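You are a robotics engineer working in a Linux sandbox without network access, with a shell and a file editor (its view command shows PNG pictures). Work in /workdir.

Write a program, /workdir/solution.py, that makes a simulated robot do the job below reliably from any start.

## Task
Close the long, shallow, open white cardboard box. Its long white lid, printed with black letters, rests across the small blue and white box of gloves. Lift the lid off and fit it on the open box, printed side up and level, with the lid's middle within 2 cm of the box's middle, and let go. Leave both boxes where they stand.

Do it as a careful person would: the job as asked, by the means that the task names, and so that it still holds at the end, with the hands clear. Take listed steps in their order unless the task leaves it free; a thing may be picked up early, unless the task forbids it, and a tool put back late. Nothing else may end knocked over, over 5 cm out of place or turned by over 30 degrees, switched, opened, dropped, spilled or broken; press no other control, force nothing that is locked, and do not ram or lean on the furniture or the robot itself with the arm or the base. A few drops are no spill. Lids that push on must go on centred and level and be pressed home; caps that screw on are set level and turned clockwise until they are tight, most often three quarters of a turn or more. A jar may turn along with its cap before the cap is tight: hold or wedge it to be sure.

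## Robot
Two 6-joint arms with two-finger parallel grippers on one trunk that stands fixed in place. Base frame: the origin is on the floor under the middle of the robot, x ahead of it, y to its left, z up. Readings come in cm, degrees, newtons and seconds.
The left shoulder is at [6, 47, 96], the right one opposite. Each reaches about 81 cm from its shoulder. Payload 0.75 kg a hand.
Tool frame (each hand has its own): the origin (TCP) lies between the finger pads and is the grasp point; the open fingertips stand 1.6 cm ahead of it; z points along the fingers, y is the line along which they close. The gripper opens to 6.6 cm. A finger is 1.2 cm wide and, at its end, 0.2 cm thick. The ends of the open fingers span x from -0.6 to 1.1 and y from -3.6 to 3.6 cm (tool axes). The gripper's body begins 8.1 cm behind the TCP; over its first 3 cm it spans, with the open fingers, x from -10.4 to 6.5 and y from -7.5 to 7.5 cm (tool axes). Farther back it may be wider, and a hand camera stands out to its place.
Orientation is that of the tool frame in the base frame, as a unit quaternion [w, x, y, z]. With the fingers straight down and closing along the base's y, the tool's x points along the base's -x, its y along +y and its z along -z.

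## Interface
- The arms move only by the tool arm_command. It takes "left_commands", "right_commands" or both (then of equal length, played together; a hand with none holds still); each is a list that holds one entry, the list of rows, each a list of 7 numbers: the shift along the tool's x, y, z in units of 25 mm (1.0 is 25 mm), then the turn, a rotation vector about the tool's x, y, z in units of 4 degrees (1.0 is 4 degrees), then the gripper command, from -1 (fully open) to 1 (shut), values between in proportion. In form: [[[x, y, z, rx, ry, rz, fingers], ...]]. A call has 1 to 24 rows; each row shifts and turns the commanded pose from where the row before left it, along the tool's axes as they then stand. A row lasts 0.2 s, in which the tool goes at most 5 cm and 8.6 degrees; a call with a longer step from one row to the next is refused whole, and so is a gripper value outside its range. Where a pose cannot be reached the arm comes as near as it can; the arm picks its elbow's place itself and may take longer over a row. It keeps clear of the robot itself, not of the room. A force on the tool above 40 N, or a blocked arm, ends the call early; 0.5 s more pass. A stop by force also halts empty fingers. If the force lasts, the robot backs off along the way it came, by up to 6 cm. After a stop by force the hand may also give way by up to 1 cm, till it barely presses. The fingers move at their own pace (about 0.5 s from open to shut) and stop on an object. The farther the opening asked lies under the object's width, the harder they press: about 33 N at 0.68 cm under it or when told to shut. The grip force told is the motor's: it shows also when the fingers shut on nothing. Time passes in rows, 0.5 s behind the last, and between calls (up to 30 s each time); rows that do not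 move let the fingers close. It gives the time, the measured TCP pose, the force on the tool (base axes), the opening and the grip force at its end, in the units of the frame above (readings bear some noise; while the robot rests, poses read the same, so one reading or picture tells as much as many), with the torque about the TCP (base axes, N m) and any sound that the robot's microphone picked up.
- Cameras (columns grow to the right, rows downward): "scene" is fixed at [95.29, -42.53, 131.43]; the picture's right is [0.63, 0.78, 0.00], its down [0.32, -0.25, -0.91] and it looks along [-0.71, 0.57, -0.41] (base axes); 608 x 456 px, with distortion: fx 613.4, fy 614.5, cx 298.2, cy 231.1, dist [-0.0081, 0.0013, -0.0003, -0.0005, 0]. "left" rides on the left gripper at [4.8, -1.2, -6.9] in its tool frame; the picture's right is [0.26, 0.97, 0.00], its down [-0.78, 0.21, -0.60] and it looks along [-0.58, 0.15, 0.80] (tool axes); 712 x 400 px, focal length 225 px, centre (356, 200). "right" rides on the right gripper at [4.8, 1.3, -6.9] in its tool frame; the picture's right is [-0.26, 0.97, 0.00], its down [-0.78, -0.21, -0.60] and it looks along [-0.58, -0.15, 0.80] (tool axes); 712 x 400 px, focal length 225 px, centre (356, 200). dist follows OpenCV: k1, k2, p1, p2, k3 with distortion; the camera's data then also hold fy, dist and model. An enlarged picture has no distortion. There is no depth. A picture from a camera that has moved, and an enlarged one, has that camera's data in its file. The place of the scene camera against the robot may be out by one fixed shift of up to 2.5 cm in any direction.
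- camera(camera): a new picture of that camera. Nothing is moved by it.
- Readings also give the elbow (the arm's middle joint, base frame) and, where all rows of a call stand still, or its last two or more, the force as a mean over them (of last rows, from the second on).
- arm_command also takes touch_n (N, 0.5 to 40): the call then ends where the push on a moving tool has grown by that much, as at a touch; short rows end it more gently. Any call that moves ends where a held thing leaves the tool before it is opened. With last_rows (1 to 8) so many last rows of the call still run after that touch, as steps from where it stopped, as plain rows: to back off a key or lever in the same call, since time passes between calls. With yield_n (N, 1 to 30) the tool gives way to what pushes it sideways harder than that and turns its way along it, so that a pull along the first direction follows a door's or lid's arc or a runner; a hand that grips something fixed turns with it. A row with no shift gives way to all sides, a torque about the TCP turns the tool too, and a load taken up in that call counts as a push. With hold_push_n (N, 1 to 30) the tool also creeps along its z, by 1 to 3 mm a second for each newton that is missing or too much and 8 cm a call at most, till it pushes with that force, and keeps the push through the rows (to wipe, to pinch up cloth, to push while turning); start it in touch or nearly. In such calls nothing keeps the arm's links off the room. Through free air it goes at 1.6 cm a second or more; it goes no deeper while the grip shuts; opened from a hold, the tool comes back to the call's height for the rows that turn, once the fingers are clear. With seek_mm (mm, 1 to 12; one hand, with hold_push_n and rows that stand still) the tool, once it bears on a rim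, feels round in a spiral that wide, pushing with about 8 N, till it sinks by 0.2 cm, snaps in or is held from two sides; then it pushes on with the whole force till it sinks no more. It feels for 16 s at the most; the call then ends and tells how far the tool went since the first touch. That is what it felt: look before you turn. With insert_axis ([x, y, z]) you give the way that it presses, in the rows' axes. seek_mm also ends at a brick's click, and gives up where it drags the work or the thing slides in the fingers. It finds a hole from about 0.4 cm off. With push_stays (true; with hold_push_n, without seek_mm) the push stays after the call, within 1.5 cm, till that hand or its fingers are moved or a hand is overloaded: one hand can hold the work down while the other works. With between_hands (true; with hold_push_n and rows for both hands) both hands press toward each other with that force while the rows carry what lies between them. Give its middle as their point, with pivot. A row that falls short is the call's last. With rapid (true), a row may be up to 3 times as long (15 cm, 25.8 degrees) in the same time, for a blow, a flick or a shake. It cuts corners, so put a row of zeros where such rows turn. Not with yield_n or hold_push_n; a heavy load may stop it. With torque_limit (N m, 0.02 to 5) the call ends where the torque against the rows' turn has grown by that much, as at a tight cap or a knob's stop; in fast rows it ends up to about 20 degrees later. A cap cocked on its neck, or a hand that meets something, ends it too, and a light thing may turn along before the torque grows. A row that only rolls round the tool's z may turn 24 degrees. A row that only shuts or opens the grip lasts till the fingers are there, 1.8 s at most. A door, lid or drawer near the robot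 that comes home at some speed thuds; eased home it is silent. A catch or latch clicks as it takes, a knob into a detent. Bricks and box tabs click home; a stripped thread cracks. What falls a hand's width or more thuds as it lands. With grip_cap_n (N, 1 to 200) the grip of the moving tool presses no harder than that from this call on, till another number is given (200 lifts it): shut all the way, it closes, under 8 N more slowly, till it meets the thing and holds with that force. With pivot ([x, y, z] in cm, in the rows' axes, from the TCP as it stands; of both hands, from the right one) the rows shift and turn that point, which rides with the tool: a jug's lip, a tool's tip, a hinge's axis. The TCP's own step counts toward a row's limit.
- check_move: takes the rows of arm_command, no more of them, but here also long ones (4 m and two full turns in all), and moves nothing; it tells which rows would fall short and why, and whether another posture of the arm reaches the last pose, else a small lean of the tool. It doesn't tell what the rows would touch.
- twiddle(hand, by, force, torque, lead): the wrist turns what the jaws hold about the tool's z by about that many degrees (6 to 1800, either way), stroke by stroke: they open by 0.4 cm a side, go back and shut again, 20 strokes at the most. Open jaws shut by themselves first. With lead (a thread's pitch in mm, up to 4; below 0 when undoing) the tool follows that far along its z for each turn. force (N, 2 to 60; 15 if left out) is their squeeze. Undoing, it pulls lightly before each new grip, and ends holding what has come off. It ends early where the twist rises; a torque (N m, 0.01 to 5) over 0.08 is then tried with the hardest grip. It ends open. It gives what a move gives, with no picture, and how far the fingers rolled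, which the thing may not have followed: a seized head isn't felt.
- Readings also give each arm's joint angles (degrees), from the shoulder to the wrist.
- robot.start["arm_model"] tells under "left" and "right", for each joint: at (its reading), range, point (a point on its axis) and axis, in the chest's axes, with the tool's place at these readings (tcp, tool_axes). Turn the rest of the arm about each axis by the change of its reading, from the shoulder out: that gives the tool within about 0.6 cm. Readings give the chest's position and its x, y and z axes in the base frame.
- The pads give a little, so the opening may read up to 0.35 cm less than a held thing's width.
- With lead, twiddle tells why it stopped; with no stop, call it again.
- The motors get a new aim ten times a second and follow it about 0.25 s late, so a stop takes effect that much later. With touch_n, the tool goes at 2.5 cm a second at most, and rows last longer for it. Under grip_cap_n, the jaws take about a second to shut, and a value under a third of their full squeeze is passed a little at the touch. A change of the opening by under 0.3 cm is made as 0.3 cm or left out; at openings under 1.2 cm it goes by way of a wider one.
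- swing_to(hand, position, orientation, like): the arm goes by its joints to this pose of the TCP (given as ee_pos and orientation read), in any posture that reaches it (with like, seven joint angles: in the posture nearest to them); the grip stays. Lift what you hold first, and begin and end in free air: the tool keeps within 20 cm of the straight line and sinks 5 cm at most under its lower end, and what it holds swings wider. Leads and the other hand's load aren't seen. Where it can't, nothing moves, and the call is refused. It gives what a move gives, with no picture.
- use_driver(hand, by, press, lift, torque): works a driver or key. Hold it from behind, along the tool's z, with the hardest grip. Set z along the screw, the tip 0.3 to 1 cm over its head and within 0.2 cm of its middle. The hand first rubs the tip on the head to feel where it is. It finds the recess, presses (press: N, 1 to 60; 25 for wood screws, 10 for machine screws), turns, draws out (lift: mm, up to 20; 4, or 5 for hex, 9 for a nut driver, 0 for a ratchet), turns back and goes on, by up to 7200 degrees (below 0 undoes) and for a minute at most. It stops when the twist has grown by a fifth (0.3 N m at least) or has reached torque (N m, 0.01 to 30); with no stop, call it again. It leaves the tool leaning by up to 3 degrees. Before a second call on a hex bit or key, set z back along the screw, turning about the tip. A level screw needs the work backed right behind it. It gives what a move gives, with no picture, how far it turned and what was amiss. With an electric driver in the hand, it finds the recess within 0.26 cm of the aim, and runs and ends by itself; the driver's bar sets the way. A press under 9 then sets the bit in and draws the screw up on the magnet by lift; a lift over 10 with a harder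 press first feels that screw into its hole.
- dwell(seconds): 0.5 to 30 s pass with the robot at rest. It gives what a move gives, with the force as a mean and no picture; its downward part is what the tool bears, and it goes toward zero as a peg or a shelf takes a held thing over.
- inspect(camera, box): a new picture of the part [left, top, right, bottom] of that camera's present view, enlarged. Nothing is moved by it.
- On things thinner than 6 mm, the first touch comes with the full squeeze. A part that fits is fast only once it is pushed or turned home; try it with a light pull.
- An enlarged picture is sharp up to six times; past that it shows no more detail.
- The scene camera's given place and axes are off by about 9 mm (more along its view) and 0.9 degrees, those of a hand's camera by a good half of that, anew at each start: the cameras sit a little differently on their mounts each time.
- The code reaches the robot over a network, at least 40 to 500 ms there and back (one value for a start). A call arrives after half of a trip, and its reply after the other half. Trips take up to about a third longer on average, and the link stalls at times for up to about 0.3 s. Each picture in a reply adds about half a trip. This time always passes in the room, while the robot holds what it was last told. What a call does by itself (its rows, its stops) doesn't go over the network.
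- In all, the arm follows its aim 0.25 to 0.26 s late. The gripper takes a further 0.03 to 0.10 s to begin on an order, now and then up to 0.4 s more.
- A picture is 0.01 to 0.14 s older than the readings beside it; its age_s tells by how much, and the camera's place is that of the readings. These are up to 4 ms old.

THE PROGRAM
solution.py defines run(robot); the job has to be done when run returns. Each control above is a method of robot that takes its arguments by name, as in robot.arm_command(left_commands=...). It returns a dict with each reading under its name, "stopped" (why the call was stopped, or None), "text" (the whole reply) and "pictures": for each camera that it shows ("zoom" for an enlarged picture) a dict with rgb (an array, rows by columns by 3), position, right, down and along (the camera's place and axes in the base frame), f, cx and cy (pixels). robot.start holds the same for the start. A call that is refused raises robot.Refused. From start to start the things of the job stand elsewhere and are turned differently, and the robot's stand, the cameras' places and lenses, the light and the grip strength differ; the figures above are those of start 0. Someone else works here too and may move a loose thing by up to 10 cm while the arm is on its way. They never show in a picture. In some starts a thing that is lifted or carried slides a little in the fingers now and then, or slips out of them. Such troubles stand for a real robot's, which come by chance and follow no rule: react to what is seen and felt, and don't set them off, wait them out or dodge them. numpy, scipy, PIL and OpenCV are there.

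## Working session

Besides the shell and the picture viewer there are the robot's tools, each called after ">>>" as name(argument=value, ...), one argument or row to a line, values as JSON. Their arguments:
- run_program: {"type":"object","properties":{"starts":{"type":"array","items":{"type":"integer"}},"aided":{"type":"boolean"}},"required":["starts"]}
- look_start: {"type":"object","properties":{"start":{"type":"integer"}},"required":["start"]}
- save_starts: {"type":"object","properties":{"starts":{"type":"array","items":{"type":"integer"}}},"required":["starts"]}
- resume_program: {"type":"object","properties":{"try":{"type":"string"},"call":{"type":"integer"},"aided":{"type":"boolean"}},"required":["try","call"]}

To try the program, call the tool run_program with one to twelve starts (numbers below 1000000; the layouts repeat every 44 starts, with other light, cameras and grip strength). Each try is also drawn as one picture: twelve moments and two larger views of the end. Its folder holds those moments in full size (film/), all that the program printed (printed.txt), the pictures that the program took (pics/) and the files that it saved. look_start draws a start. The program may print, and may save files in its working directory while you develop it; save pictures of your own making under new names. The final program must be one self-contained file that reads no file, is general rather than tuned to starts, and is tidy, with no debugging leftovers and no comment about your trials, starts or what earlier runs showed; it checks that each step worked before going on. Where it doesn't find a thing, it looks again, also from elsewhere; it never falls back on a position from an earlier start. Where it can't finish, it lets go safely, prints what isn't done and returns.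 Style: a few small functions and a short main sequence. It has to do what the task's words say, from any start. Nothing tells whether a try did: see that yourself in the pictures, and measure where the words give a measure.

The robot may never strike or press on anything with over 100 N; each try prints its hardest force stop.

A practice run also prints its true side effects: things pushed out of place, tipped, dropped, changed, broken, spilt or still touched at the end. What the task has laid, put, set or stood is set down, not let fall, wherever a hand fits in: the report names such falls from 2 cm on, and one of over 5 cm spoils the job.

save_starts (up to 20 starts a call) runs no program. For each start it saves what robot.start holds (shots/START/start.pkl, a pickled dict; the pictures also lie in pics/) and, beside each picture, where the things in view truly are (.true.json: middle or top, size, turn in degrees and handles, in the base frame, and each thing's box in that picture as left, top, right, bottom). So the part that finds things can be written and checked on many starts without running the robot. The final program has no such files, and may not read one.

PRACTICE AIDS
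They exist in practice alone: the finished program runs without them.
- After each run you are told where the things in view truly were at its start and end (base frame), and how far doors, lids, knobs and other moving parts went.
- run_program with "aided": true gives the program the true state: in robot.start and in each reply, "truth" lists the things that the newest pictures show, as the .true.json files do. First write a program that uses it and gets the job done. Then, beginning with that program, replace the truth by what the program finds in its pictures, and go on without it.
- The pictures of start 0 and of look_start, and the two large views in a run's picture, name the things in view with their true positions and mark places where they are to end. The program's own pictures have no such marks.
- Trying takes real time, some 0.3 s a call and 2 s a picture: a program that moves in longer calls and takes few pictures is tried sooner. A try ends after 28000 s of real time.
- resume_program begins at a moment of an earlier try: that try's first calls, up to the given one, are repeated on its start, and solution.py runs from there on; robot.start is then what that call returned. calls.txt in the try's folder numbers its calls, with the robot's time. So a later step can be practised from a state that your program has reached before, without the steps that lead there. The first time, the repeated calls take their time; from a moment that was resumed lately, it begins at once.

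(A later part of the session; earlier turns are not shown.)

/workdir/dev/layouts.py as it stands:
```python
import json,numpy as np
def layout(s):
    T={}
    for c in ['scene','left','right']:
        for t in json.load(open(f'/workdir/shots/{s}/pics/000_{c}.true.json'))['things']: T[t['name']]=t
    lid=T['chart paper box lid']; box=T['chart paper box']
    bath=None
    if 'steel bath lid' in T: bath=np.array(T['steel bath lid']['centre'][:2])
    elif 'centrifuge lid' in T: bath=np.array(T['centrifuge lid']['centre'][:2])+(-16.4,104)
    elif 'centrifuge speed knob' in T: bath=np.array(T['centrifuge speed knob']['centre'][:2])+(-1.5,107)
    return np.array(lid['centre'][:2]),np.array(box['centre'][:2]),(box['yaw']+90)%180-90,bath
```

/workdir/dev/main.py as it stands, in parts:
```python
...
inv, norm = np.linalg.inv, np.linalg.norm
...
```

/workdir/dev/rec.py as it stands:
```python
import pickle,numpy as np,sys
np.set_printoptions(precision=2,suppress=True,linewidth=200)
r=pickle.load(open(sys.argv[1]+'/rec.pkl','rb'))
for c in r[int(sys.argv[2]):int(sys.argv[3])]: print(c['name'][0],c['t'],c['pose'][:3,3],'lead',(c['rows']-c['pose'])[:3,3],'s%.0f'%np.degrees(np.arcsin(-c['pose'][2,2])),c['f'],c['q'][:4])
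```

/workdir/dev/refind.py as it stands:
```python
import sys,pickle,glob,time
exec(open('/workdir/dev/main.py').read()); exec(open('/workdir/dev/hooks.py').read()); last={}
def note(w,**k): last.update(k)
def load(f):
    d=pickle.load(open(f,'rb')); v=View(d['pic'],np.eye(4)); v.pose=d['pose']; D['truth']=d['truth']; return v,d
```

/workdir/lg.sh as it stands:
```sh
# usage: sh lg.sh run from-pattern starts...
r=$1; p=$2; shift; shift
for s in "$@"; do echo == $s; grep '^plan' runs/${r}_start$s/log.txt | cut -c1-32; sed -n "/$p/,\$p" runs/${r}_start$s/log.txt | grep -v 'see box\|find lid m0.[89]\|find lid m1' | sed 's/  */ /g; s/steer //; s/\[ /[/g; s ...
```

>>> run_program(
  starts=[87,35,79,123,166,244,204,131,76,77,80,82],
  aided=true,
)

```text
start 87: the program ran to its end; ended at 167 s after 94 calls; force stops 0; side effects: none; picture: runs/059_start87/film.png
truly, at the start (base frame, cm): chart paper box lid middle [44.0, -4.7, 98.2], turned 0.0 degrees; chart paper box middle [41.9, 18.1, 91.6], turned -170.0 degrees; centrifuge power button middle [48.7, -56.4, 92.6], slid to -0.0 (shut 0.0, open 0.2); centrifuge speed knob middle [48.0, -51.0, 93.2], turned to 0.0 degrees (shut 0.0, open 270.0); box of nitrile gloves middle [44.0, -4.7, 93.3], turned -90.0 degrees; centrifuge lid middle [62.9, -48.0, 107.6], turned to -0.0 degrees (shut 0.0, open 100.0); centrifuge middle [63.2, -48.0, 98.0], turned -90.0 degrees
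truly, at the end (base frame, cm): chart paper box lid middle [42.4, 18.7, 91.9], turned 12.0 degrees; chart paper box middle [42.4, 18.6, 91.6], turned -168.0 degrees; box of nitrile gloves middle [44.0, -4.7, 93.3], turned -90.0 degrees
truly, parts that move: centrifuge power button slides from 0 (shut) to 2 (open) mm: -0 at the start, -0 to -0 on the way, -0 at the end; centrifuge speed knob turns from 0 (shut) to 270 (open) degrees: 0 at the start, 0 to 0 on the way, 0 at the end; centrifuge lid turns from 0 (shut) to 100 (open) degrees: -0 at the start, -0 to -0 on the way, -0 at the end

start 35: the program ran to its end; ended at 248 s after 134 calls; force stops 0; side effects: none; picture: runs/059_start35/film.png
truly, at the start (base frame, cm): chart paper box lid middle [40.9, -13.0, 98.2], turned 0.0 degrees; chart paper box middle [35.4, 19.3, 91.6], turned 137.0 degrees; centrifuge speed knob middle [48.0, -51.0, 93.2], turned to 0.0 degrees (shut 0.0, open 270.0); centrifuge lid middle [62.9, -48.0, 107.6], turned to -0.0 degrees (shut 0.0, open 100.0); box of nitrile gloves middle [40.9, -13.0, 93.3], turned -90.0 degrees; centrifuge middle [63.2, -48.0, 98.0], turned -90.0 degrees; steel bath lid middle [46.5, 56.0, 120.7], turned -90.0 degrees
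truly, at the end (base frame, cm): chart paper box lid middle [36.1, 18.9, 91.9], turned -39.0 degrees; chart paper box middle [36.1, 19.0, 91.6], turned 141.0 degrees; box of nitrile gloves middle [40.9, -13.0, 93.3], turned -90.0 degrees
truly, parts that move: centrifuge speed knob turns from 0 (shut) to 270 (open) degrees: 0 at the start, 0 to 0 on the way, 0 at the end; centrifuge lid turns from 0 (shut) to 100 (open) degrees: -0 at the start, -0 to -0 on the way, -0 at the end

start 79: the program ran to its end; ended at 244 s after 193 calls; force stops 12, the hardest at 40 N; side effects: none; picture: runs/059_start79/film.png
truly, at the start (base frame, cm): chart paper box lid middle [40.9, -13.0, 98.2], turned 0.0 degrees; chart paper box middle [35.4, 19.3, 91.6], turned 137.0 degrees; centrifuge speed knob middle [48.0, -51.0, 93.2], turned to 0.0 degrees (shut 0.0, open 270.0); box of nitrile gloves middle [40.9, -13.0, 93.3], turned -90.0 degrees; centrifuge lid middle [62.9, -48.0, 107.6], turned to -0.0 degrees (shut 0.0, open 100.0); centrifuge middle [63.2, -48.0, 98.0], turned -90.0 degrees
truly, at the end (base frame, cm): chart paper box lid middle [35.7, 18.9, 93.3], turned -43.0 degrees; chart paper box middle [34.8, 19.8, 91.6], turned 137.0 degrees; steel bath lid middle [46.5, 56.0, 120.7], turned -90.0 degrees; box of nitrile gloves middle [40.9, -13.0, 93.3], turned -90.0 degrees
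truly, parts that move: centrifuge speed knob turns from 0 (shut) to 270 (open) degrees: 0 at the start, 0 to 0 on the way, 0 at the end; centrifuge lid turns from 0 (shut) to 100 (open) degrees: -0 at the start, -0 to -0 on the way, -0 at the end; centrifuge power button slides from 0 (shut) to 2 (open) mm: -0 at the start, -0 to -0 on the way, -0 at the end
Trouble: the left hand did not get where it was sent
Trouble: stopped in row 10 (left hand): the force on the tool passed its limit at 40 N (the readings are from after the stop); the commanded pose is now the measured one
Trouble: stopped in row 10 (left hand): the force on the tool passed its limit at 40 N (the readings are from after the stop); the commanded pose is now the measured one
Trouble: stopped in row 10 (left hand): the force on the tool passed its limit at 40 N (the readings are from after the stop); the commanded pose is now the measured one
Trouble: stopped in row 10 (left hand): the force on the tool passed its limit at 40 N (the readings are from after the stop); the commanded pose is now the measured one
Trouble: stopped in row 10 (left hand): the force on the tool passed its limit at 40 N (the readings are from after the stop); the commanded pose is now the measured one
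Trouble: stopped in row 10 (left hand): the force on the tool passed its limit at 40 N (the readings are from after the stop); the commanded pose is now the measured one
Not done: the lid is not seated on the box.

start 123: the program ran to its end; ended at 212 s after 127 calls; force stops 0; side effects: none; picture: runs/059_start123/film.png
truly, at the start (base frame, cm): chart paper box lid middle [40.9, -13.0, 98.2], turned 0.0 degrees; chart paper box middle [35.4, 19.3, 91.6], turned 137.0 degrees; centrifuge power button middle [48.7, -56.4, 92.6], slid to -0.0 (shut 0.0, open 0.2); centrifuge speed knob middle [48.1, -51.0, 93.2], turned to 0.0 degrees (shut 0.0, open 270.0); centrifuge lid middle [62.9, -48.0, 107.6], turned to -0.0 degrees (shut 0.0, open 100.0); box of nitrile gloves middle [40.9, -13.0, 93.3], turned -90.0 degrees; centrifuge middle [63.2, -48.0, 98.0], turned -90.0 degrees
truly, at the end (base frame, cm): chart paper box lid middle [36.1, 19.3, 91.9], turned -41.0 degrees; chart paper box middle [36.1, 19.4, 91.6], turned 139.0 degrees; box of nitrile gloves middle [40.9, -13.0, 93.3], turned -90.0 degrees
truly, parts that move: centrifuge power button slides from 0 (shut) to 2 (open) mm: -0 at the start, -0 to -0 on the way, -0 at the end; centrifuge speed knob turns from 0 (shut) to 270 (open) degrees: 0 at the start, 0 to 0 on the way, 0 at the end; centrifuge lid turns from 0 (shut) to 100 (open) degrees: -0 at the start, -0 to -0 on the way, -0 at the end

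start 166: the program ran to its end; ended at 236 s after 147 calls; force stops 0; side effects: none; picture: runs/059_start166/film.png
truly, at the start (base frame, cm): chart paper box lid middle [49.0, -4.9, 98.2], turned 0.0 degrees; chart paper box middle [48.8, 24.0, 91.6], turned 16.0 degrees; centrifuge power button middle [53.7, -56.4, 92.6], slid to -0.0 (shut 0.0, open 0.2); centrifuge speed knob middle [53.0, -51.0, 93.2], turned to 0.0 degrees (shut 0.0, open 270.0); centrifuge lid middle [67.9, -48.0, 107.6], turned to -0.0 degrees (shut 0.0, open 100.0); box of nitrile gloves middle [49.0, -4.9, 93.3], turned -90.0 degrees; centrifuge middle [68.2, -48.0, 98.0], turned -90.0 degrees
truly, at the end (base frame, cm): chart paper box lid middle [48.3, 23.5, 91.9], turned 16.0 degrees; chart paper box middle [48.2, 23.5, 91.6], turned 16.0 degrees; box of nitrile gloves middle [49.0, -4.9, 93.3], turned -90.0 degrees
truly, parts that move: centrifuge power button slides from 0 (shut) to 2 (open) mm: -0 at the start, -0 to -0 on the way, -0 at the end; centrifuge speed knob turns from 0 (shut) to 270 (open) degrees: 0 at the start, 0 to 0 on the way, 0 at the end; centrifuge lid turns from 0 (shut) to 100 (open) degrees: -0 at the start, -0 to -0 on the way, -0 at the end

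start 244: the program ran to its end; ended at 127 s after 90 calls; force stops 0; side effects: none; picture: runs/059_start244/film.png
truly, at the start (base frame, cm): chart paper box lid middle [54.0, -4.8, 98.2], turned 0.0 degrees; chart paper box middle [49.9, 24.4, 91.6], turned 14.0 degrees; centrifuge power button middle [58.7, -56.4, 92.6], slid to -0.0 (shut 0.0, open 0.2); box of nitrile gloves middle [54.0, -4.8, 93.3], turned -90.0 degrees; steel bath lid middle [56.5, 56.0, 120.7], turned -90.0 degrees; centrifuge lid middle [72.9, -48.0, 107.6], turned to -0.0 degrees (shut 0.0, open 100.0); centrifuge middle [73.2, -48.0, 98.0], turned -90.0 degrees
truly, at the end (base frame, cm): chart paper box lid middle [50.1, 24.3, 91.9], turned 14.0 degrees; chart paper box middle [50.0, 24.4, 91.6], turned 14.0 degrees; box of nitrile gloves middle [54.0, -4.8, 93.3], turned -90.0 degrees
truly, parts that move: centrifuge power button slides from 0 (shut) to 2 (open) mm: -0 at the start, -0 to -0 on the way, -0 at the end; centrifuge lid turns from 0 (shut) to 100 (open) degrees: -0 at the start, -0 to -0 on the way, -0 at the end

start 204: the program ran to its end; ended at 194 s after 124 calls; force stops 0; side effects: none; picture: runs/059_start204/film.png
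truly, at the start (base frame, cm): chart paper box lid middle [64.9, -18.0, 98.2], turned 0.0 degrees; chart paper box middle [62.7, 13.4, 91.6], turned -28.0 degrees; centrifuge power button middle [58.7, -61.4, 92.6], slid to -0.0 (shut 0.0, open 0.2)
truly, at the end (base frame, cm): chart paper box lid middle [63.3, 13.8, 91.9], turned -27.0 degrees; chart paper box middle [63.3, 13.9, 91.6], turned -27.0 degrees; steel bath lid middle [56.5, 51.0, 120.7], turned -90.0 degrees; warming bath return hose middle [67.3, 38.0, 128.3]; box of nitrile gloves middle [64.9, -18.0, 93.3], turned -90.0 degrees
truly, parts that move: centrifuge power button slides from 0 (shut) to 2 (open) mm: -0 at the start, -0 to -0 on the way, -0 at the end; centrifuge lid turns from 0 (shut) to 100 (open) degrees: -0 at the start, -0 to -0 on the way, -0 at the end

start 131: the program ran to its end; ended at 160 s after 132 calls; force stops 0; side effects: none; picture: runs/059_start131/film.png
truly, at the start (base frame, cm): chart paper box lid middle [44.0, -4.7, 98.2], turned 0.0 degrees; chart paper box middle [41.9, 18.1, 91.6], turned -170.0 degrees; centrifuge power button middle [48.7, -56.4, 92.6], slid to -0.0 (shut 0.0, open 0.2); centrifuge speed knob middle [48.1, -51.0, 93.2], turned to 0.0 degrees (shut 0.0, open 270.0); centrifuge lid middle [62.9, -48.0, 107.6], turned to -0.0 degrees (shut 0.0, open 100.0); box of nitrile gloves middle [44.0, -4.7, 93.3], turned -90.0 degrees; centrifuge middle [63.2, -48.0, 98.0], turned -90.0 degrees; warming bath return hose middle [57.3, 43.0, 128.3]; steel bath lid middle [46.5, 56.0, 120.7], turned -90.0 degrees
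truly, at the end (base frame, cm): chart paper box lid middle [41.8, 18.4, 91.9], turned 12.0 degrees; chart paper box middle [41.7, 18.3, 91.6], turned -168.0 degrees; box of nitrile gloves middle [44.0, -4.7, 93.3], turned -90.0 degrees
truly, parts that move: centrifuge power button slides from 0 (shut) to 2 (open) mm: -0 at the start, -0 to -0 on the way, -0 at the end; centrifuge speed knob turns from 0 (shut) to 270 (open) degrees: 0 at the start, 0 to 0 on the way, 0 at the end; centrifuge lid turns from 0 (shut) to 100 (open) degrees: -0 at the start, -0 to -0 on the way, -0 at the end

start 76: the program ran to its end; ended at 146 s after 100 calls; force stops 0; side effects: none; picture: runs/059_start76/film.png
truly, at the start (base frame, cm): chart paper box lid middle [42.6, -18.0, 98.2], turned 0.0 degrees; chart paper box middle [44.6, 5.6, 91.6], turned 14.0 degrees; box of nitrile gloves middle [42.6, -18.0, 93.3], turned -90.0 degrees
truly, at the end (base frame, cm): chart paper box lid middle [44.6, 5.7, 91.9], turned 15.0 degrees; chart paper box middle [44.5, 5.7, 91.6], turned 16.0 degrees; box of nitrile gloves middle [42.6, -18.0, 93.3], turned -90.0 degrees; warming bath return hose middle [62.3, 38.0, 128.3]; steel bath lid middle [51.5, 51.0, 120.7], turned -90.0 degrees
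truly, parts that move: centrifuge lid turns from 0 (shut) to 100 (open) degrees: -0 at the start, -0 to -0 on the way, -0 at the end

start 77: the program ran to its end; ended at 191 s after 122 calls; force stops 0; side effects: none; picture: runs/059_start77/film.png
truly, at the start (base frame, cm): chart paper box lid middle [54.0, -26.4, 98.2], turned 0.0 degrees; chart paper box middle [49.0, 12.9, 91.6], turned -9.0 degrees; centrifuge power button middle [58.7, -61.4, 92.6], slid to -0.0 (shut 0.0, open 0.2); centrifuge speed knob middle [58.1, -56.0, 93.2], turned to 0.0 degrees (shut 0.0, open 270.0)
truly, at the end (base frame, cm): chart paper box lid middle [49.5, 13.1, 91.9], turned -6.0 degrees; chart paper box middle [49.4, 13.1, 91.6], turned -6.0 degrees; box of nitrile gloves middle [54.0, -26.4, 93.3], turned -90.0 degrees
truly, parts that move: centrifuge power button slides from 0 (shut) to 2 (open) mm: -0 at the start, -0 to -0 on the way, -0 at the end; centrifuge speed knob turns from 0 (shut) to 270 (open) degrees: 0 at the start, 0 to 0 on the way, 0 at the end; centrifuge lid turns from 0 (shut) to 100 (open) degrees: -0 at the start, -0 to -0 on the way, -0 at the end

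start 80: the program ran to its end; ended at 180 s after 119 calls; force stops 0; side effects: none; picture: runs/059_start80/film.png
truly, at the start (base frame, cm): chart paper box lid middle [60.9, -8.0, 98.2], turned 0.0 degrees; chart paper box middle [63.8, 15.7, 91.6], turned 4.0 degrees; box of nitrile gloves middle [60.9, -8.0, 93.3], turned -90.0 degrees
truly, at the end (base frame, cm): chart paper box lid middle [63.9, 16.3, 91.9], turned 6.0 degrees; chart paper box middle [63.8, 16.2, 91.6], turned 6.0 degrees; box of nitrile gloves middle [60.9, -8.0, 93.3], turned -90.0 degrees; warming bath return hose middle [62.3, 48.0, 128.3]
truly, parts that move: centrifuge lid turns from 0 (shut) to 100 (open) degrees: -0 at the start, -0 to -0 on the way, -0 at the end; centrifuge power button slides from 0 (shut) to 2 (open) mm: -0 at the start, -0 to -0 on the way, -0 at the end; centrifuge speed knob turns from 0 (shut) to 270 (open) degrees: 0 at the start, 0 to 0 on the way, 0 at the end

start 82: the program ran to its end; ended at 167 s after 115 calls; force stops 0; side effects: none; picture: runs/059_start82/film.png
truly, at the start (base frame, cm): chart paper box lid middle [49.0, -9.0, 98.2], turned 0.0 degrees; chart paper box middle [41.4, 20.9, 91.6], turned 172.0 degrees; centrifuge power button middle [53.7, -56.4, 92.6], slid to -0.0 (shut 0.0, open 0.2); centrifuge speed knob middle [53.1, -51.0, 93.2], turned to 0.0 degrees (shut 0.0, open 270.0); box of nitrile gloves middle [49.0, -9.0, 93.3], turned -90.0 degrees; centrifuge lid middle [67.9, -48.0, 107.6], turned to -0.0 degrees (shut 0.0, open 100.0); centrifuge middle [68.2, -48.0, 98.0], turned -90.0 degrees
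truly, at the end (base frame, cm): chart paper box lid middle [41.5, 21.1, 91.9], turned -5.0 degrees; chart paper box middle [41.4, 21.1, 91.6], turned 175.0 degrees; box of nitrile gloves middle [49.0, -9.0, 93.3], turned -90.0 degrees
truly, parts that move: centrifuge power button slides from 0 (shut) to 2 (open) mm: -0 at the start, -0 to -0 on the way, -0 at the end; centrifuge speed knob turns from 0 (shut) to 270 (open) degrees: 0 at the start, 0 to 0 on the way, 0 at the end; centrifuge lid turns from 0 (shut) to 100 (open) degrees: -0 at the start, -0 to -0 on the way, -0 at the end
```

```bash
cd /workdir && sh lg.sh 059 opened 79 | head -24; python3 dev/rec.py runs/059_start79 48 85; python3 - <<'E'
import pickle,numpy as np
r=pickle.load(open('/workdir/runs/059_start79/rec.pkl','rb'))
for c in r[48:72]: print(c['t'],c['q'],(c['stopped'] or '')[:30])
E
```

```text
== 79
plan right ((0, 45, 1), -35) [ 4
plan left ((3, -45, -1), 0) [41.
plan left ((0, -60, -1), 0) [39.
opened -0.2 158.2 [22.51 30.69 99.39] s3 w 6.6 0.1 L[35.3 19.2 94.5] y-43 t9 z[90.1 99.0] B[34.8 19.7] y137.0
tilt 160.1 [22.53 30.71 99.36] s3 w 6.6 0.1 L[35.4 19.2 94.5] y-43 t9 z[90.1 99.0] B[34.8 19.7] y137.0
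tilt 163.7 [21.87 29.97 98.92] s22 w 6.6 0.1 L[35.6 18.9 94.2] y-43 t8 z[90.1 98.3] B[34.8 19.8] y137.0
tilt 165.5 [21.13 30.27 98.75] s32 w 6.6 0.2 L[35.7 18.9 93.3] y-43 t5 z[90.1 96.6] B[34.8 19.8] y137.0
tilt 168.6 [20.24 30.39 98.27] s46 w 6.6 0.0 L[35.7 18.9 93.3] y-43 t5 z[90.1 96.6] B[34.8 19.8] y137.0
tilt 171.2 [18.55 31.74 98.19] s45 w 6.6 0.1 L[35.7 18.9 93.3] y-43 t5 z[90.1 96.6] B[34.8 19.8] y137.0
end [0.68 -0.14 1.73] ypr 0.3 5.1 -0.1 L[35.7 18.9 93.3] y-43 t5 z[90.1 96.6] B[34.8 19.8] y137.0
squarest hold=(0, -60, -1) margin=13.221032647391691
trouble text=stopped in row 10 (left hand): the force on the tool passed its limit at 40 N (the readings are from after the stop); the commanded pose is now the measured one
end [0.71 -0.11 1.76] ypr 0.4 5.2 -0.1 L[35.7 18.9 93.3] y-43 t5 z[90.1 96.6] B[34.8 19.8] y137.0
squarest hold=(0, -60, -1) margin=3.9043013626115055
trouble text=stopped in row 10 (left hand): the force on the tool passed its limit at 40 N (the readings are from after the stop); the commanded pose is now the measured one
end [0.67 -0.13 1.78] ypr 0.5 5.2 -0.1 L[35.7 18.9 93.3] y-43 t5 z[90.1 96.6] B[34.8 19.8] y137.0
squarest hold=(0, -60, -1) margin=2.1534739025308482
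trouble text=stopped in row 10 (left hand): the force on the tool passed its limit at 40 N (the readings are from after the stop); the commanded pose is now the measured one
end [0.59 -0.11 1.78] ypr 0.4 5.1 -0.1 L[35.7 18.9 93.3] y-43 t5 z[90.1 96.6] B[34.8 19.8] y137.0
squarest hold=(0, -60, -1) margin=2.4184430516384197
trouble text=stopped in row 10 (left hand): the force on the tool passed its limit at 40 N (the readings are from after the stop); the commanded pose is now the measured one
end [0.64 -0.1 1.79] ypr 0.5 5.1 -0.1 L[35.7 18.9 93.3] y-43 t5 z[90.1 96.6] B[34.8 19.8] y137.0
squarest hold=(0, -60, -1) margin=3.883540719992382
l 108.4 [27.07  3.52 99.08] lead [ 0.23 -0.1   0.61] s2 [-8.5, 6.8, 5.0] [46.8, 15.4, 0.0, 126.3]
l 109.6 [26.99  3.6  98.89] lead [-0.07  0.2   1.37] s2 [8.9, -10.1, -7.8] [46.7, 15.4, 0.0, 126.4]
l 111.9 [26.89  0.4  98.69] lead [ 0.26 -0.4   0.7 ] s3 [-7.1, 12.1, 2.3] [50.8, 18.5, 0.0, 121.6]
l 113.0 [27.14  0.21 98.72] lead [ 0.09 -0.32  0.88] s2 [-7.2, 11.0, 5.3] [51.0, 18.9, 0.0, 121.3]
l 114.2 [26.99  0.28 98.71] lead [-0.22  0.04  1.79] s2 [8.3, -11.0, -6.0] [51.0, 18.9, 0.0, 121.6]
l 116.4 [26.83  0.34 98.63] lead [-0.06 -0.02  1.87] s2 [8.0, -9.9, -2.5] [51.0, 18.8, 0.0, 121.7]
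r 121.5 [ 20.9    5.88 117.86] lead [-0.15 -0.02  0.74] s47 [-1.6, -19.7, -14.3] [82.4, 18.0, 0.0, 52.9]
r 124.8 [ 21.64   6.13 117.6 ] lead [-0.15 -0.9   2.33] s43 [2.5, 22.3, 11.2] [83.6, 17.4, 0.0, 56.5]
r 126.0 [ 21.77   6.13 117.95] lead [-0.13 -0.9   2.4 ] s42 [2.7, 23.1, 12.5] [83.6, 16.9, 0.0, 57.1]
l 129.4 [ 26.91   0.27 101.63] lead [ 0.12 -0.12  2.57] s0 [-0.7, 2.4, -10.6] [51.0, 15.2, 0.0, 120.9]
l 130.5 [ 26.97   0.14 102.02] lead [ 0.18 -0.04  2.53] s0 [-2.0, 1.9, -11.5] [51.0, 15.0, 0.0, 120.3]
l 134.7 [ 17.68  29.26 102.29] lead [-0.01  0.12  0.26] s1 [10.3, -1.0, -7.3] [-6.9, -16.8, 0.0, 158.7]
l 136.8 [ 19.54  29.21 101.54] lead [ 0.48 -0.1   0.31] s-0 [-11.4, -0.2, 1.1] [-5.5, -8.1, 0.0, 155.2]
l 139.3 [ 22.11  28.31 101.32] lead [ 0.19 -0.08  0.58] s7 [-2.1, 3.0, -11.0] [-2.6, -11.0, 0.0, 150.9]
l 141.9 [ 22.27  27.93 101.66] lead [ 0.2  -0.07  0.64] s9 [-1.3, 1.7, -10.5] [-1.0, -13.2, 0.0, 149.6]
l 144.2 [ 22.15  28.23 100.27] lead [ 0.07  0.16 -0.02] s10 [2.4, -1.9, 7.1] [-1.8, -10.5, 0.0, 150.6]
l 146.4 [22.47 28.93 99.24] lead [-0.09  0.12  0.06] s10 [-0.7, -3.3, 4.5] [-3.8, -7.6, 0.0, 150.7]
l 148.8 [22.61 30.4  97.66] lead [0.03 0.02 0.09] s9 [-0.2, -3.1, 7.6] [-7.9, -3.1, 0.0, 150.9]
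l 151.2 [22.55 30.64 97.74] lead [ 0.3   0.02 -0.01] s4 [-6.1, -3.3, 9.2] [-9.1, 1.7, 0.0, 151.2]
l 153.3 [22.54 30.65 97.97] lead [ 0.31  0.01 -0.24] s3 [-7.4, -3.2, 18.3] [-9.1, 1.9, 0.0, 151.2]
l 154.5 [22.49 30.68 98.71] lead [0.66 0.01 0.93] s4 [-2.9, -3.2, -13.1] [-9.2, -0.9, 0.0, 151.0]
l 155.7 [22.49 30.68 99.44] lead [ 0.67 -0.01  0.94] s3 [-8.7, -0.8, -17.3] [-9.2, -2.0, 0.0, 150.8]
l 156.8 [22.5  30.69 99.41] lead [ 0.82 -0.03  0.58] s3 [-17.6, 1.5, 0.0] [-9.2, -1.7, 0.0, 150.7]
l 158.2 [22.51 30.69 99.39] lead [ 0.81 -0.03  0.6 ] s3 [-16.5, -0.5, -3.7] [-9.3, -1.6, 0.0, 150.7]
l 160.1 [22.53 30.71 99.36] lead [ 0.81 -0.06  0.44] s3 [-17.1, -0.6, 0.7] [-9.3, -1.5, 0.0, 150.7]
l 162.5 [22.32 30.08 99.03] lead [ 0.32 -0.12  0.61] s21 [-0.7, 2.6, -10.2] [-4.5, -16.7, 0.0, 149.1]
l 163.7 [21.87 29.97 98.92] lead [ 0.32 -0.05  0.67] s22 [-1.9, 1.0, -10.3] [-3.3, -17.2, 0.0, 148.6]
l 165.5 [21.13 30.27 98.75] lead [ 0.29 -0.18  0.63] s32 [0.5, 2.6, -8.8] [0.2, -23.8, 0.0, 147.4]
l 167.4 [20.09 30.11 98.21] lead [0.38 0.   0.65] s45 [1.0, 2.4, -8.9] [10.6, -31.1, 0.0, 145.4]
l 168.6 [20.24 30.39 98.27] lead [ 0.37 -0.07  0.45] s46 [-7.9, -1.8, -5.2] [9.7, -31.1, 0.0, 145.2]
l 170.0 [18.87 31.34 98.24] lead [-0.19  0.22  0.3 ] s45 [12.8, -5.0, 1.1] [6.3, -34.6, 0.0, 147.7]
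l 171.2 [18.55 31.74 98.19] lead [0.   0.03 0.37] s45 [6.9, -4.4, -2.5] [5.2, -34.8, 0.0, 147.8]
l 173.9 [ 22.59  40.55 104.6 ] lead [0.32 0.02 0.47] s30 [-8.0, -6.8, -5.5] [-35.3, -29.4, 0.0, 139.8]
l 174.7 [ 22.63  40.55 104.92] lead [ 0.2  -0.01  0.47] s30 [-7.2, -5.1, -7.8] [-35.1, -29.3, 0.0, 139.0]
l 177.8 [ 22.95  36.15 100.7 ] lead [ 1.03 -4.41 -4.44] s26 [-5.0, -0.8, 0.1] [-18.9, -18.5, 0.0, 142.6]
l 179.0 [ 22.94  36.15 100.7 ] lead [0.01 0.   0.  ] s26 [-4.8, -1.1, -1.1] [-19.0, -18.5, 0.0, 142.6]
l 180.9 [ 22.7   39.57 102.58] lead [1.27 1.15 0.59] s27 [-9.8, 13.4, 10.7] [-26.5, -18.1, 0.0, 137.5]
108.4 [46.8, 15.4, 0.0, 126.3, 125.6, 62.8, -58.2] 
109.6 [46.7, 15.4, 0.0, 126.4, 125.2, 62.7, -58.1] 
111.9 [50.8, 18.5, 0.0, 121.6, 129.5, 59.2, -61.6] 
113.0 [51.0, 18.9, 0.0, 121.3, 130.6, 59.3, -62.3] 
114.2 [51.0, 18.9, 0.0, 121.6, 130.7, 59.8, -62.5] 
116.4 [51.0, 18.8, 0.0, 121.7, 130.2, 59.9, -62.0] 
121.5 [82.4, 18.0, 0.0, 52.9, 156.2, -73.4, 18.2] 
124.8 [83.6, 17.4, 0.0, 56.5, 149.2, -69.8, 21.9] 
126.0 [83.6, 16.9, 0.0, 57.1, 148.3, -68.9, 22.7] 
129.4 [51.0, 15.2, 0.0, 120.9, 129.1, 58.0, -60.9] 
130.5 [51.0, 15.0, 0.0, 120.3, 128.8, 58.0, -60.5] 
134.7 [-6.9, -16.8, 0.0, 158.7, 75.0, 99.6, -56.4] 
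136.8 [-5.5, -8.1, 0.0, 155.2, 75.1, 100.1, -62.6] 
139.3 [-2.6, -11.0, 0.0, 150.9, 76.3, 92.7, -54.6] 
141.9 [-1.0, -13.2, 0.0, 149.6, 75.8, 90.7, -47.6] 
144.2 [-1.8, -10.5, 0.0, 150.6, 74.8, 90.3, -50.6] 
146.4 [-3.8, -7.6, 0.0, 150.7, 73.3, 90.6, -54.2] 
148.8 [-7.9, -3.1, 0.0, 150.9, 69.8, 91.6, -60.0] 
151.2 [-9.1, 1.7, 0.0, 151.2, 70.5, 95.4, -61.6] 
153.3 [-9.1, 1.9, 0.0, 151.2, 70.8, 96.1, -61.0] 
154.5 [-9.2, -0.9, 0.0, 151.0, 70.7, 96.3, -55.3] 
155.7 [-9.2, -2.0, 0.0, 150.8, 71.2, 97.5, -55.8] 
156.8 [-9.2, -1.7, 0.0, 150.7, 71.2, 97.5, -56.4] 
158.2 [-9.3, -1.6, 0.0, 150.7, 71.2, 97.6, -56.8] 
```

View /workdir/runs/059_start79/film.png

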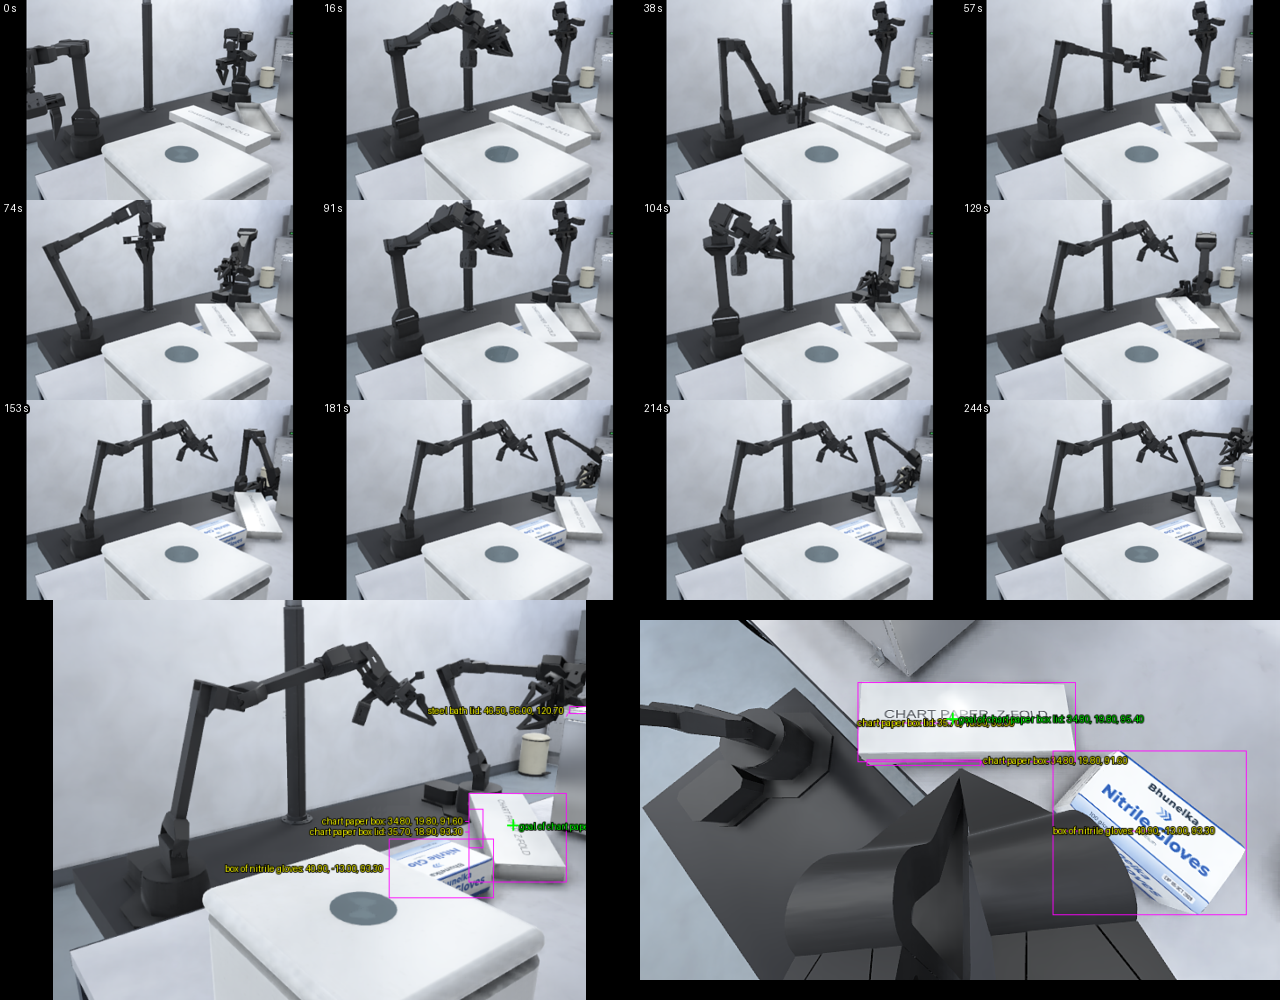

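```bash
cd /workdir && grep -n "find box" runs/059_start79/log.txt | head -20 | cut -c1-100; cat > dev/topview.py <<'E'
import pickle,sys,numpy as np,cv2
ims=[]
for f in sys.argv[2:]:
    d=pickle.load(open(f,'rb')); p=d['pic']; T=d['pose']; s=8
    X,Y=np.meshgrid(np.arange(95,5,-1/s),np.arange(70,-10,-1/s),indexing='ij')
    P=np.dstack([X,Y,0*X+90,0*X+1])@np.linalg.inv(T).T
    uv=(P[...,:2]/np.maximum(P[...,2:3],.5)*p['f']+[p['cx'],p['cy']]).astype(np.float32)
    im=cv2.remap(p['rgb'][:,:,::-1].copy(),uv,None,cv2.INTER_LINEAR)
    for x in range(10,95,10): cv2.line(im,(0,(95-x)*s),(80*s,(95-x)*s),(0,0,255),1); cv2.putText(im,'x%d'%x,(0,(95-x)*s),0,.5,(0,0,255))
    for y in range(0,70,10): cv2.line(im,((70-y)*s,0),((70-y)*s,90*s),(255,0,0),1); cv2.putText(im,'y%d'%y,((70-y)*s,12),0,.5,(255,0,0))
    ims.append(im)
cv2.imwrite(sys.argv[1],np.hstack(ims))
E
python3 dev/topview.py /tmp/s.png runs/059_start79/d01_box.pkl runs/058_start34/d01_box.pkl; grep -n "def crowding" -A9 dev/main.py; cat dev/tplan.py
```

```text
4:1 find box m0.85 sat0.00 [36.83 17.45 89.1 ] ypr -41.8 -5.4 0.1 
5:2 find box m0.87 sat0.00 [36.72 17.33 89.06] ypr -41.8 -5.6 -0.1 
6:3 find box m0.81 sat0.01 [36.12 16.8  87.93] ypr -41.6 -5.1 -1.3 
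7:4 find box m0.83 sat0.01 [36.16 16.82 88.01] ypr -41.7 -5.2 -1.2 
23:14 find box m0.86 sat0.03 [36.78 17.41 89.2 ] ypr -41.9 -5.5 -0.0 
24:15 find box m0.87 sat0.07 [36.71 17.35 89.04] ypr -41.7 -5.5 -0.1 
25:16 find box m0.81 sat0.00 [36.15 16.82 87.93] ypr -41.7 -5.1 -1.3 
26:17 find box m0.82 sat0.03 [36.16 16.86 87.98] ypr -41.7 -5.2 -1.3 
36:25 find box m0.81 sat0.08 [36.79 18.94 94.26] ypr -41.3 -4.6 1.5 
37:26 find box m0.75 sat0.00 [36.8  18.99 94.33] ypr -41.4 -4.8 1.4 
38:27 find box m0.78 sat0.07 [36.78 18.93 94.37] ypr -41.5 -4.9 1.8 
39:28 find box m0.75 sat0.00 [36.77 18.93 94.39] ypr -41.5 -5.0 1.4 
530:def crowding(poses, lid, box):
531-    """How deep the hand reaches toward either box, or in beside the two, where the bench's apparatus stands."""
532-    points = apply(np.array(poses), HAND).reshape(-1, 3)
533-    x, y, z = points.T
534-    left = np.minimum(x - 32, y - apply(box, corners(BOX))[:, 1].max() + 2)
535-    right = np.minimum(np.minimum(x - 45, min(lid[1, 3] - 16, -24) - y), 112 - z)
536-    gloves = depth_in(points, lid @ frame([0, 0, -LID[2]]), GLOVES, 3)
537-    return sum(max(0, depth.max()) for depth in (left, right, 2 * gloves, 2 * depth_in(points, box, BOX, 3)))
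538-
539-
exec(open('/workdir/dev/refind.py').read()); exec(open('/workdir/dev/layouts.py').read())
import multiprocessing as mp
def job(s):
    l,b,y,bath=layout(s); lid=frame([*l,LID_Z]); box=frame([*b,RIM_Z],[0,0,y]); t=time.time(); o=f'{s} {l} {b} {y:.0f}:'
    for k in range(3):
        w=plan(lid,box,[]); o+=f' {w.hand} {w.hold} sw{w.swivel} end{w.lid[0,0]:.0f} c{w.cost:.1f} |'
        if not w.swivel: break
        lid=swivelled(w.lid,w.swivel)
    return o+f' {time.time()-t:.0f}s'
for o in mp.Pool(2).map(job,range(32)): print(o)
```

View /tmp/s.png

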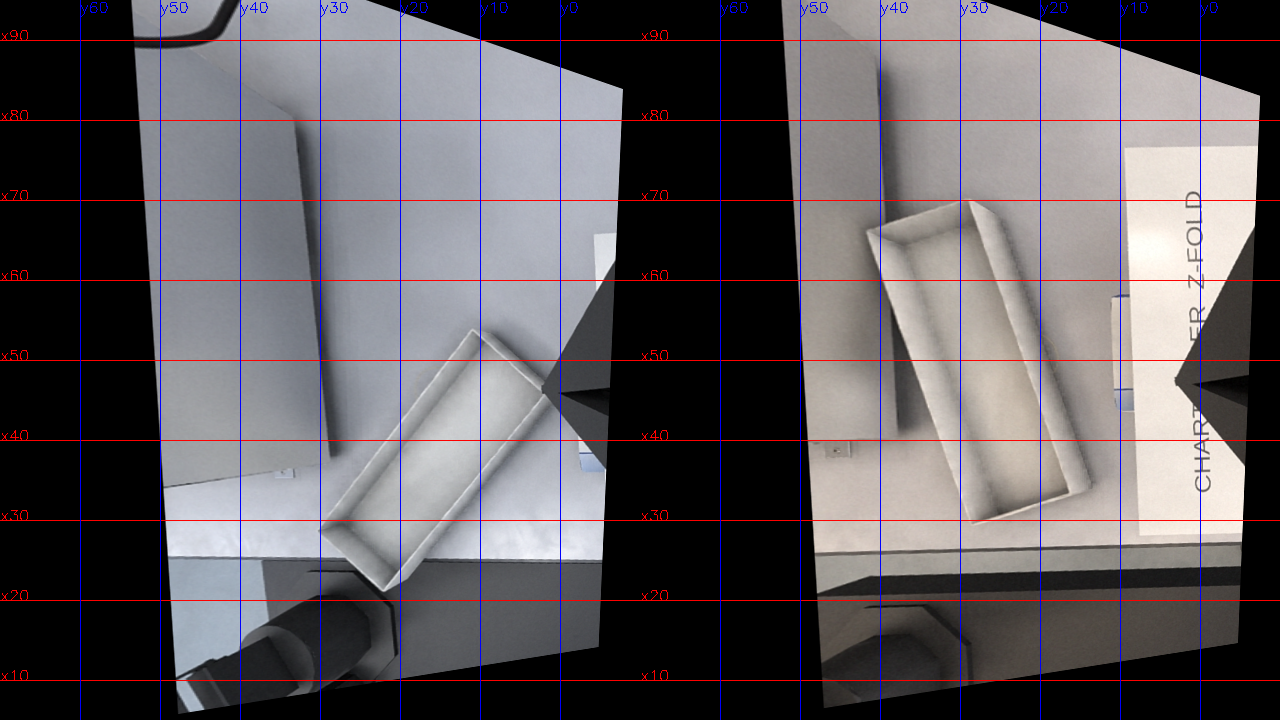

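```bash
cd /workdir && sed -n 8,36p runs/059_start79/log.txt | sed 's/  */ /g' | cut -c1-170; python3 - <<'E'
import pickle,numpy as np
np.set_printoptions(precision=1,suppress=True,linewidth=200)
r=pickle.load(open('/workdir/runs/059_start79/rec.pkl','rb'))
for c in r[24:44]+r[80:92]: print(c['name'][0],c['t'],c['pose'][:3,3],(c['rows']-c['pose'])[:3,3],c['q'],c['f'],(c['stopped'] or '')[:20])
E
cat dev/layouts.py; cat dev/refind.py | head; ls runs/059_start79/film
```

```text
5 find lid m0.92 sat0.03 [ 40.87 -14.97 96.3 ] ypr 1.4 -1.0 -5.2 
6 find lid m0.94 sat0.05 [ 40.88 -14.97 96.25] ypr 1.3 -1.1 -5.3 
plan right ((0, 45, 1), -35) [ 40.12 -11.75 98.84] ypr 1.3 -0.0 -0.0 [33.89 20.05 91.72] ypr -41.8 -0.0 -0.0
7 fingers m0.72 [ 0.06 0. -0.02] ypr 0.2 -0.1 0.1
8 find lid m0.92 sat0.00 [ 41.69 -11.22 103.14] ypr 2.6 -4.4 -0.9 off [1.76 0.06 2.92]
9 find lid m0.86 sat0.06 [ 39.91 -10.54 102.6 ] ypr 3.8 -5.0 -1.8 off [-1.76 0.38 -0.57]
10 near m0.74 v0.00 off [-1.15 0.4 -0.46] ypr 1.1 -3.0 0.1
11 near m0.84 v0.00 off [ 0.08 -0.02 -0.11] ypr -0.7 1.6 -0.3
pinched 41.5 [ 21.48 -11.22 98.99] s-1 w 3.2 30.9 L[40.9 -13.0 98.3] y0 t0 z[96.5 100.1] B[35.4 19.3] y137.0
set back 51.8 [25.08 2.27 99.24] s-3 w 3.15 30.8 L[40.7 -9.4 98.3] y-35 t1 z[96.2 100.3] B[35.4 19.3] y137.0
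left 57.3 [ 19.7 0.78 116.02] s-1 w 6.55 0.1 L[40.6 -9.3 98.2] y-34 t0 z[96.6 99.9] B[35.4 19.3] y137.0
plan left ((3, -45, -1), 0) [41.14 -8.23 98.84] ypr -33.7 -0.0 -0.0 [33.89 20.05 91.72] ypr -41.8 -0.0 -0.0
12 fingers m0.98 [ 0.02 -0.01 0. ] ypr -0.0 -0.1 0.0
13 find lid m0.96 sat0.06 [40.93 -8.56 98.97] ypr -33.0 1.6 -1.5 off [-0.03 -0.66 0.62]
trouble text=the left hand did not get where it was sent
14 find box m0.86 sat0.03 [36.78 17.41 89.2 ] ypr -41.9 -5.5 -0.0 
15 find box m0.87 sat0.07 [36.71 17.35 89.04] ypr -41.7 -5.5 -0.1 
16 find box m0.81 sat0.00 [36.15 16.82 87.93] ypr -41.7 -5.1 -1.3 
17 find box m0.82 sat0.03 [36.16 16.86 87.98] ypr -41.7 -5.2 -1.3 
18 find lid m0.97 sat0.03 [ 40.5 -11.33 95.99] ypr -32.5 -3.7 -3.7 
19 find lid m0.97 sat0.07 [ 40.53 -11.26 95.89] ypr -32.4 -3.6 -3.7 
plan left ((0, -60, -1), 0) [39.85 -8.15 98.71] ypr -32.5 -0.0 -0.0 [33.94 20.09 91.69] ypr -41.7 -0.0 -0.0
20 fingers m0.98 [-0.01 0.03 0.01] ypr -0.0 -0.1 -0.1
21 find lid m0.95 sat0.01 [40.86 -8.66 99.02] ypr -33.1 1.6 -1.5 off [1.09 0.26 0.8 ]
22 find lid m0.92 sat0.03 [ 41.6 -8.74 100.09] ypr -32.9 0.7 -1.9 off [0.66 0.24 0.83]
23 near m0.80 v0.00 off [0.12 0.23 0.07] ypr 0.7 -2.9 0.6
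24 near m0.78 v0.00 off [-0.04 -0. -0.02] ypr -0.1 -0.1 -0.0
pinched 116.4 [26.83 0.34 98.63] s2 w 3.22 31.1 L[40.5 -9.3 98.3] y-34 t1 z[96.4 100.2] B[35.4 19.3] y137.0
25 find box m0.81 sat0.08 [36.79 18.94 94.26] ypr -41.3 -4.6 1.5 
r 53.1 [24.7  2.4 98.1] [-0.1  0.3  0.6] [90.8, 34.4, 0.0, 96.2, 80.9, -80.7, 40.1] [0.2, -4.6, 3.4] 
r 54.9 [19.8  1.3 97.9] [-0.  -0.1  2.1] [97.3, 33.3, 0.0, 98.8, 84.8, -85.2, 40.5] [-0.2, 15.0, -8.0] 
r 57.3 [ 19.7   0.8 116. ] [-0.  -0.4  2.3] [97.5, 16.6, 0.0, 87.7, 87.5, -84.1, 13.1] [-0.2, 0.0, -6.4] 
r 63.6 [ 20.1 -27.5 119.3] [-0.1 -0.5  0.7] [61.2, -19.7, 0.0, 84.6, -9.1, 111.2, 57.0] [1.6, 4.3, -2.0] 
r 65.2 [ 20.1 -27.6 119.3] [-0.1 -0.4  0.7] [61.1, -19.7, 0.0, 84.6, -9.2, 111.4, 57.1] [1.0, 3.6, -1.5] 
l 67.5 [ 21.   11.8 111.9] [-0.2  0.3  0.9] [71.2, -25.0, 0.0, 117.9, -14.1, 36.3, 107.3] [5.4, -12.3, 8.4] 
l 69.0 [ 20.9  11.8 111.9] [-0.1  0.3  0.9] [71.3, -25.1, 0.0, 118.1, -13.9, 35.9, 107.2] [2.9, -12.2, 7.3] 
l 71.8 [ 23.1  10.4 106.5] [ 1.8 -0.7 -4.1] [62.4, -21.7, 0.0, 133.5, 58.5, 6.0, 30.8] [2.9, -0.7, 4.7] 
l 73.2 [ 23.2  10.4 106.3] [ 3.4 -2.  -8. ] [62.0, -21.3, 0.0, 133.9, 71.0, 6.0, 18.0] [2.4, -1.6, 2.4] 
l 74.4 [ 23.2  10.4 106.2] [-0. -0.  0.] [62.0, -21.3, 0.0, 134.0, 72.0, 6.0, 17.3] [1.1, -1.7, 3.0] 
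l 76.2 [ 21.8  14.8 108.1] [-0.3  0.1  0.9] [59.9, -32.5, 0.0, 138.4, 40.1, 11.4, 49.1] [5.0, -12.6, 1.3] 
l 77.7 [ 21.6  14.8 115.2] [-0.2  0.2  1.9] [60.4, -34.8, 0.0, 125.4, 16.1, 25.4, 74.1] [0.0, -2.4, -9.7] 
r 79.3 [ 20.1 -27.7 119.5] [-0.1 -0.3  0.5] [61.0, -19.9, 0.0, 84.4, -9.3, 111.7, 57.1] [-1.3, -0.3, -7.6] 
r 80.1 [ 20.1 -27.7 119.5] [-0.1 -0.3  0.5] [61.0, -19.9, 0.0, 84.4, -9.3, 111.7, 57.1] [-0.8, -0.7, -5.3] 
r 81.7 [ 20.1 -27.8 119.5] [-0.1 -0.2  0.5] [61.0, -19.9, 0.0, 84.3, -9.3, 111.7, 57.1] [-0.3, 0.2, -4.2] 
l 84.1 [ 20.   28.  119.6] [ 0.  -0.   0.4] [60.9, -20.9, 0.0, 84.9, -9.2, 111.3, 57.5] [-3.7, 8.4, -15.3] 
l 85.7 [ 20.   28.  119.7] [ 0.  -0.   0.3] [60.9, -20.9, 0.0, 84.7, -9.2, 111.4, 57.1] [-4.4, 8.0, -13.1] 
r 87.5 [ 42.8 -15.2 122.2] [0.1 0.  0.9] [24.4, 6.8, 0.0, 66.1, 45.3, 76.6, 103.0] [-14.5, -6.8, -10.9] 
r 90.0 [ 40.3 -25.6 123.9] [-0.9 -0.3  1. ] [11.6, -5.1, 0.0, 75.4, 45.2, 84.8, 96.7] [13.1, 4.4, 9.1] 
r 93.1 [ 40.4 -39.7 124.2] [-0.7  0.2  0.8] [-15.3, -5.7, 0.0, 77.1, 55.3, 101.3, 80.2] [10.9, -1.6, 7.8] 
l 173.9 [ 22.6  40.5 104.6] [0.3 0.  0.5] [-35.3, -29.4, 0.0, 139.8, 50.0, 103.8, -30.5] [-8.0, -6.8, -5.5] 
l 174.7 [ 22.6  40.5 104.9] [ 0.2 -0.   0.5] [-35.1, -29.3, 0.0, 139.0, 50.0, 104.3, -28.5] [-7.2, -5.1, -7.8] 
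l 177.8 [ 22.9  36.1 100.7] [ 1.  -4.4 -4.4] [-18.9, -18.5, 0.0, 142.6, 52.5, 95.9, -19.9] [-5.0, -0.8, 0.1] stopped in row 10 (l
l 179.0 [ 22.9  36.1 100.7] [0. 0. 0.] [-19.0, -18.5, 0.0, 142.6, 52.5, 95.9, -19.9] [-4.8, -1.1, -1.1] 
l 180.9 [ 22.7  39.6 102.6] [1.3 1.1 0.6] [-26.5, -18.1, 0.0, 137.5, 46.8, 104.6, -20.8] [-9.8, 13.4, 10.7] stopped in row 6 (le
l 182.9 [ 22.4  39.4 115.2] [0.1 0.1 1.2] [-25.8, -25.6, 0.0, 118.0, 55.5, 122.0, 6.4] [-15.7, -3.4, -17.5] 
l 185.6 [ 23.4  39.9 105.1] [-0.   0.3 -0. ] [-33.5, -28.2, 0.0, 139.5, 53.1, 103.0, -32.6] [9.2, 6.2, 2.8] 
l 186.5 [ 22.8  40.4 104.9] [0.  0.1 0.6] [-34.6, -28.8, 0.0, 139.2, 50.6, 104.1, -28.2] [2.9, -2.7, -9.8] 
l 189.7 [ 22.9  36.3 100.5] [ 0.8 -4.4 -4.5] [-19.2, -18.1, 0.0, 142.6, 52.1, 96.1, -20.0] [-2.6, -1.3, -4.2] stopped in row 10 (l
l 190.8 [ 22.9  36.3 100.6] [-0. -0. -0.] [-19.4, -18.1, 0.0, 142.6, 52.1, 96.2, -20.0] [2.5, -0.7, -4.2] 
l 192.8 [ 22.6  40.  102.8] [1.3 0.9 0.2] [-27.5, -17.4, 0.0, 136.9, 46.1, 105.9, -21.0] [-4.0, 5.5, 4.2] stopped in row 6 (le
l 194.8 [ 22.3  40.1 115.6] [ 0.1 -0.2  0.8] [-27.3, -25.0, 0.0, 116.8, 55.1, 123.7, 6.1] [-15.6, -3.2, -18.2] 
import json,numpy as np
def layout(s):
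    T={}
    for c in ['scene','left','right']:
        for t in json.load(open(f'/workdir/shots/{s}/pics/000_{c}.true.json'))['things']: T[t['name']]=t
    lid=T['chart paper box lid']; box=T['chart paper box']
    bath=None
    if 'steel bath lid' in T: bath=np.array(T['steel bath lid']['centre'][:2])
    elif 'centrifuge lid' in T: bath=np.array(T['centrifuge lid']['centre'][:2])+(-16.4,104)
    elif 'centrifuge speed knob' in T: bath=np.array(T['centrifuge speed knob']['centre'][:2])+(-1.5,107)
    return np.array(lid['centre'][:2]),np.array(box['centre'][:2]),(box['yaw']+90)%180-90,bath
import sys,pickle,glob,time
exec(open('/workdir/dev/main.py').read()); exec(open('/workdir/dev/hooks.py').read()); last={}
def note(w,**k): last.update(k)
def load(f):
    d=pickle.load(open(f,'rb')); v=View(d['pic'],np.eye(4)); v.pose=d['pose']; D['truth']=d['truth']; return v,d
00_0s.png
01_16s.png
02_38s.png
03_57s.png
04_74s.png
05_91s.png
06_104s.png
07_129s.png
08_153s.png
09_181s.png
10_214s.png
11_244s.png
```

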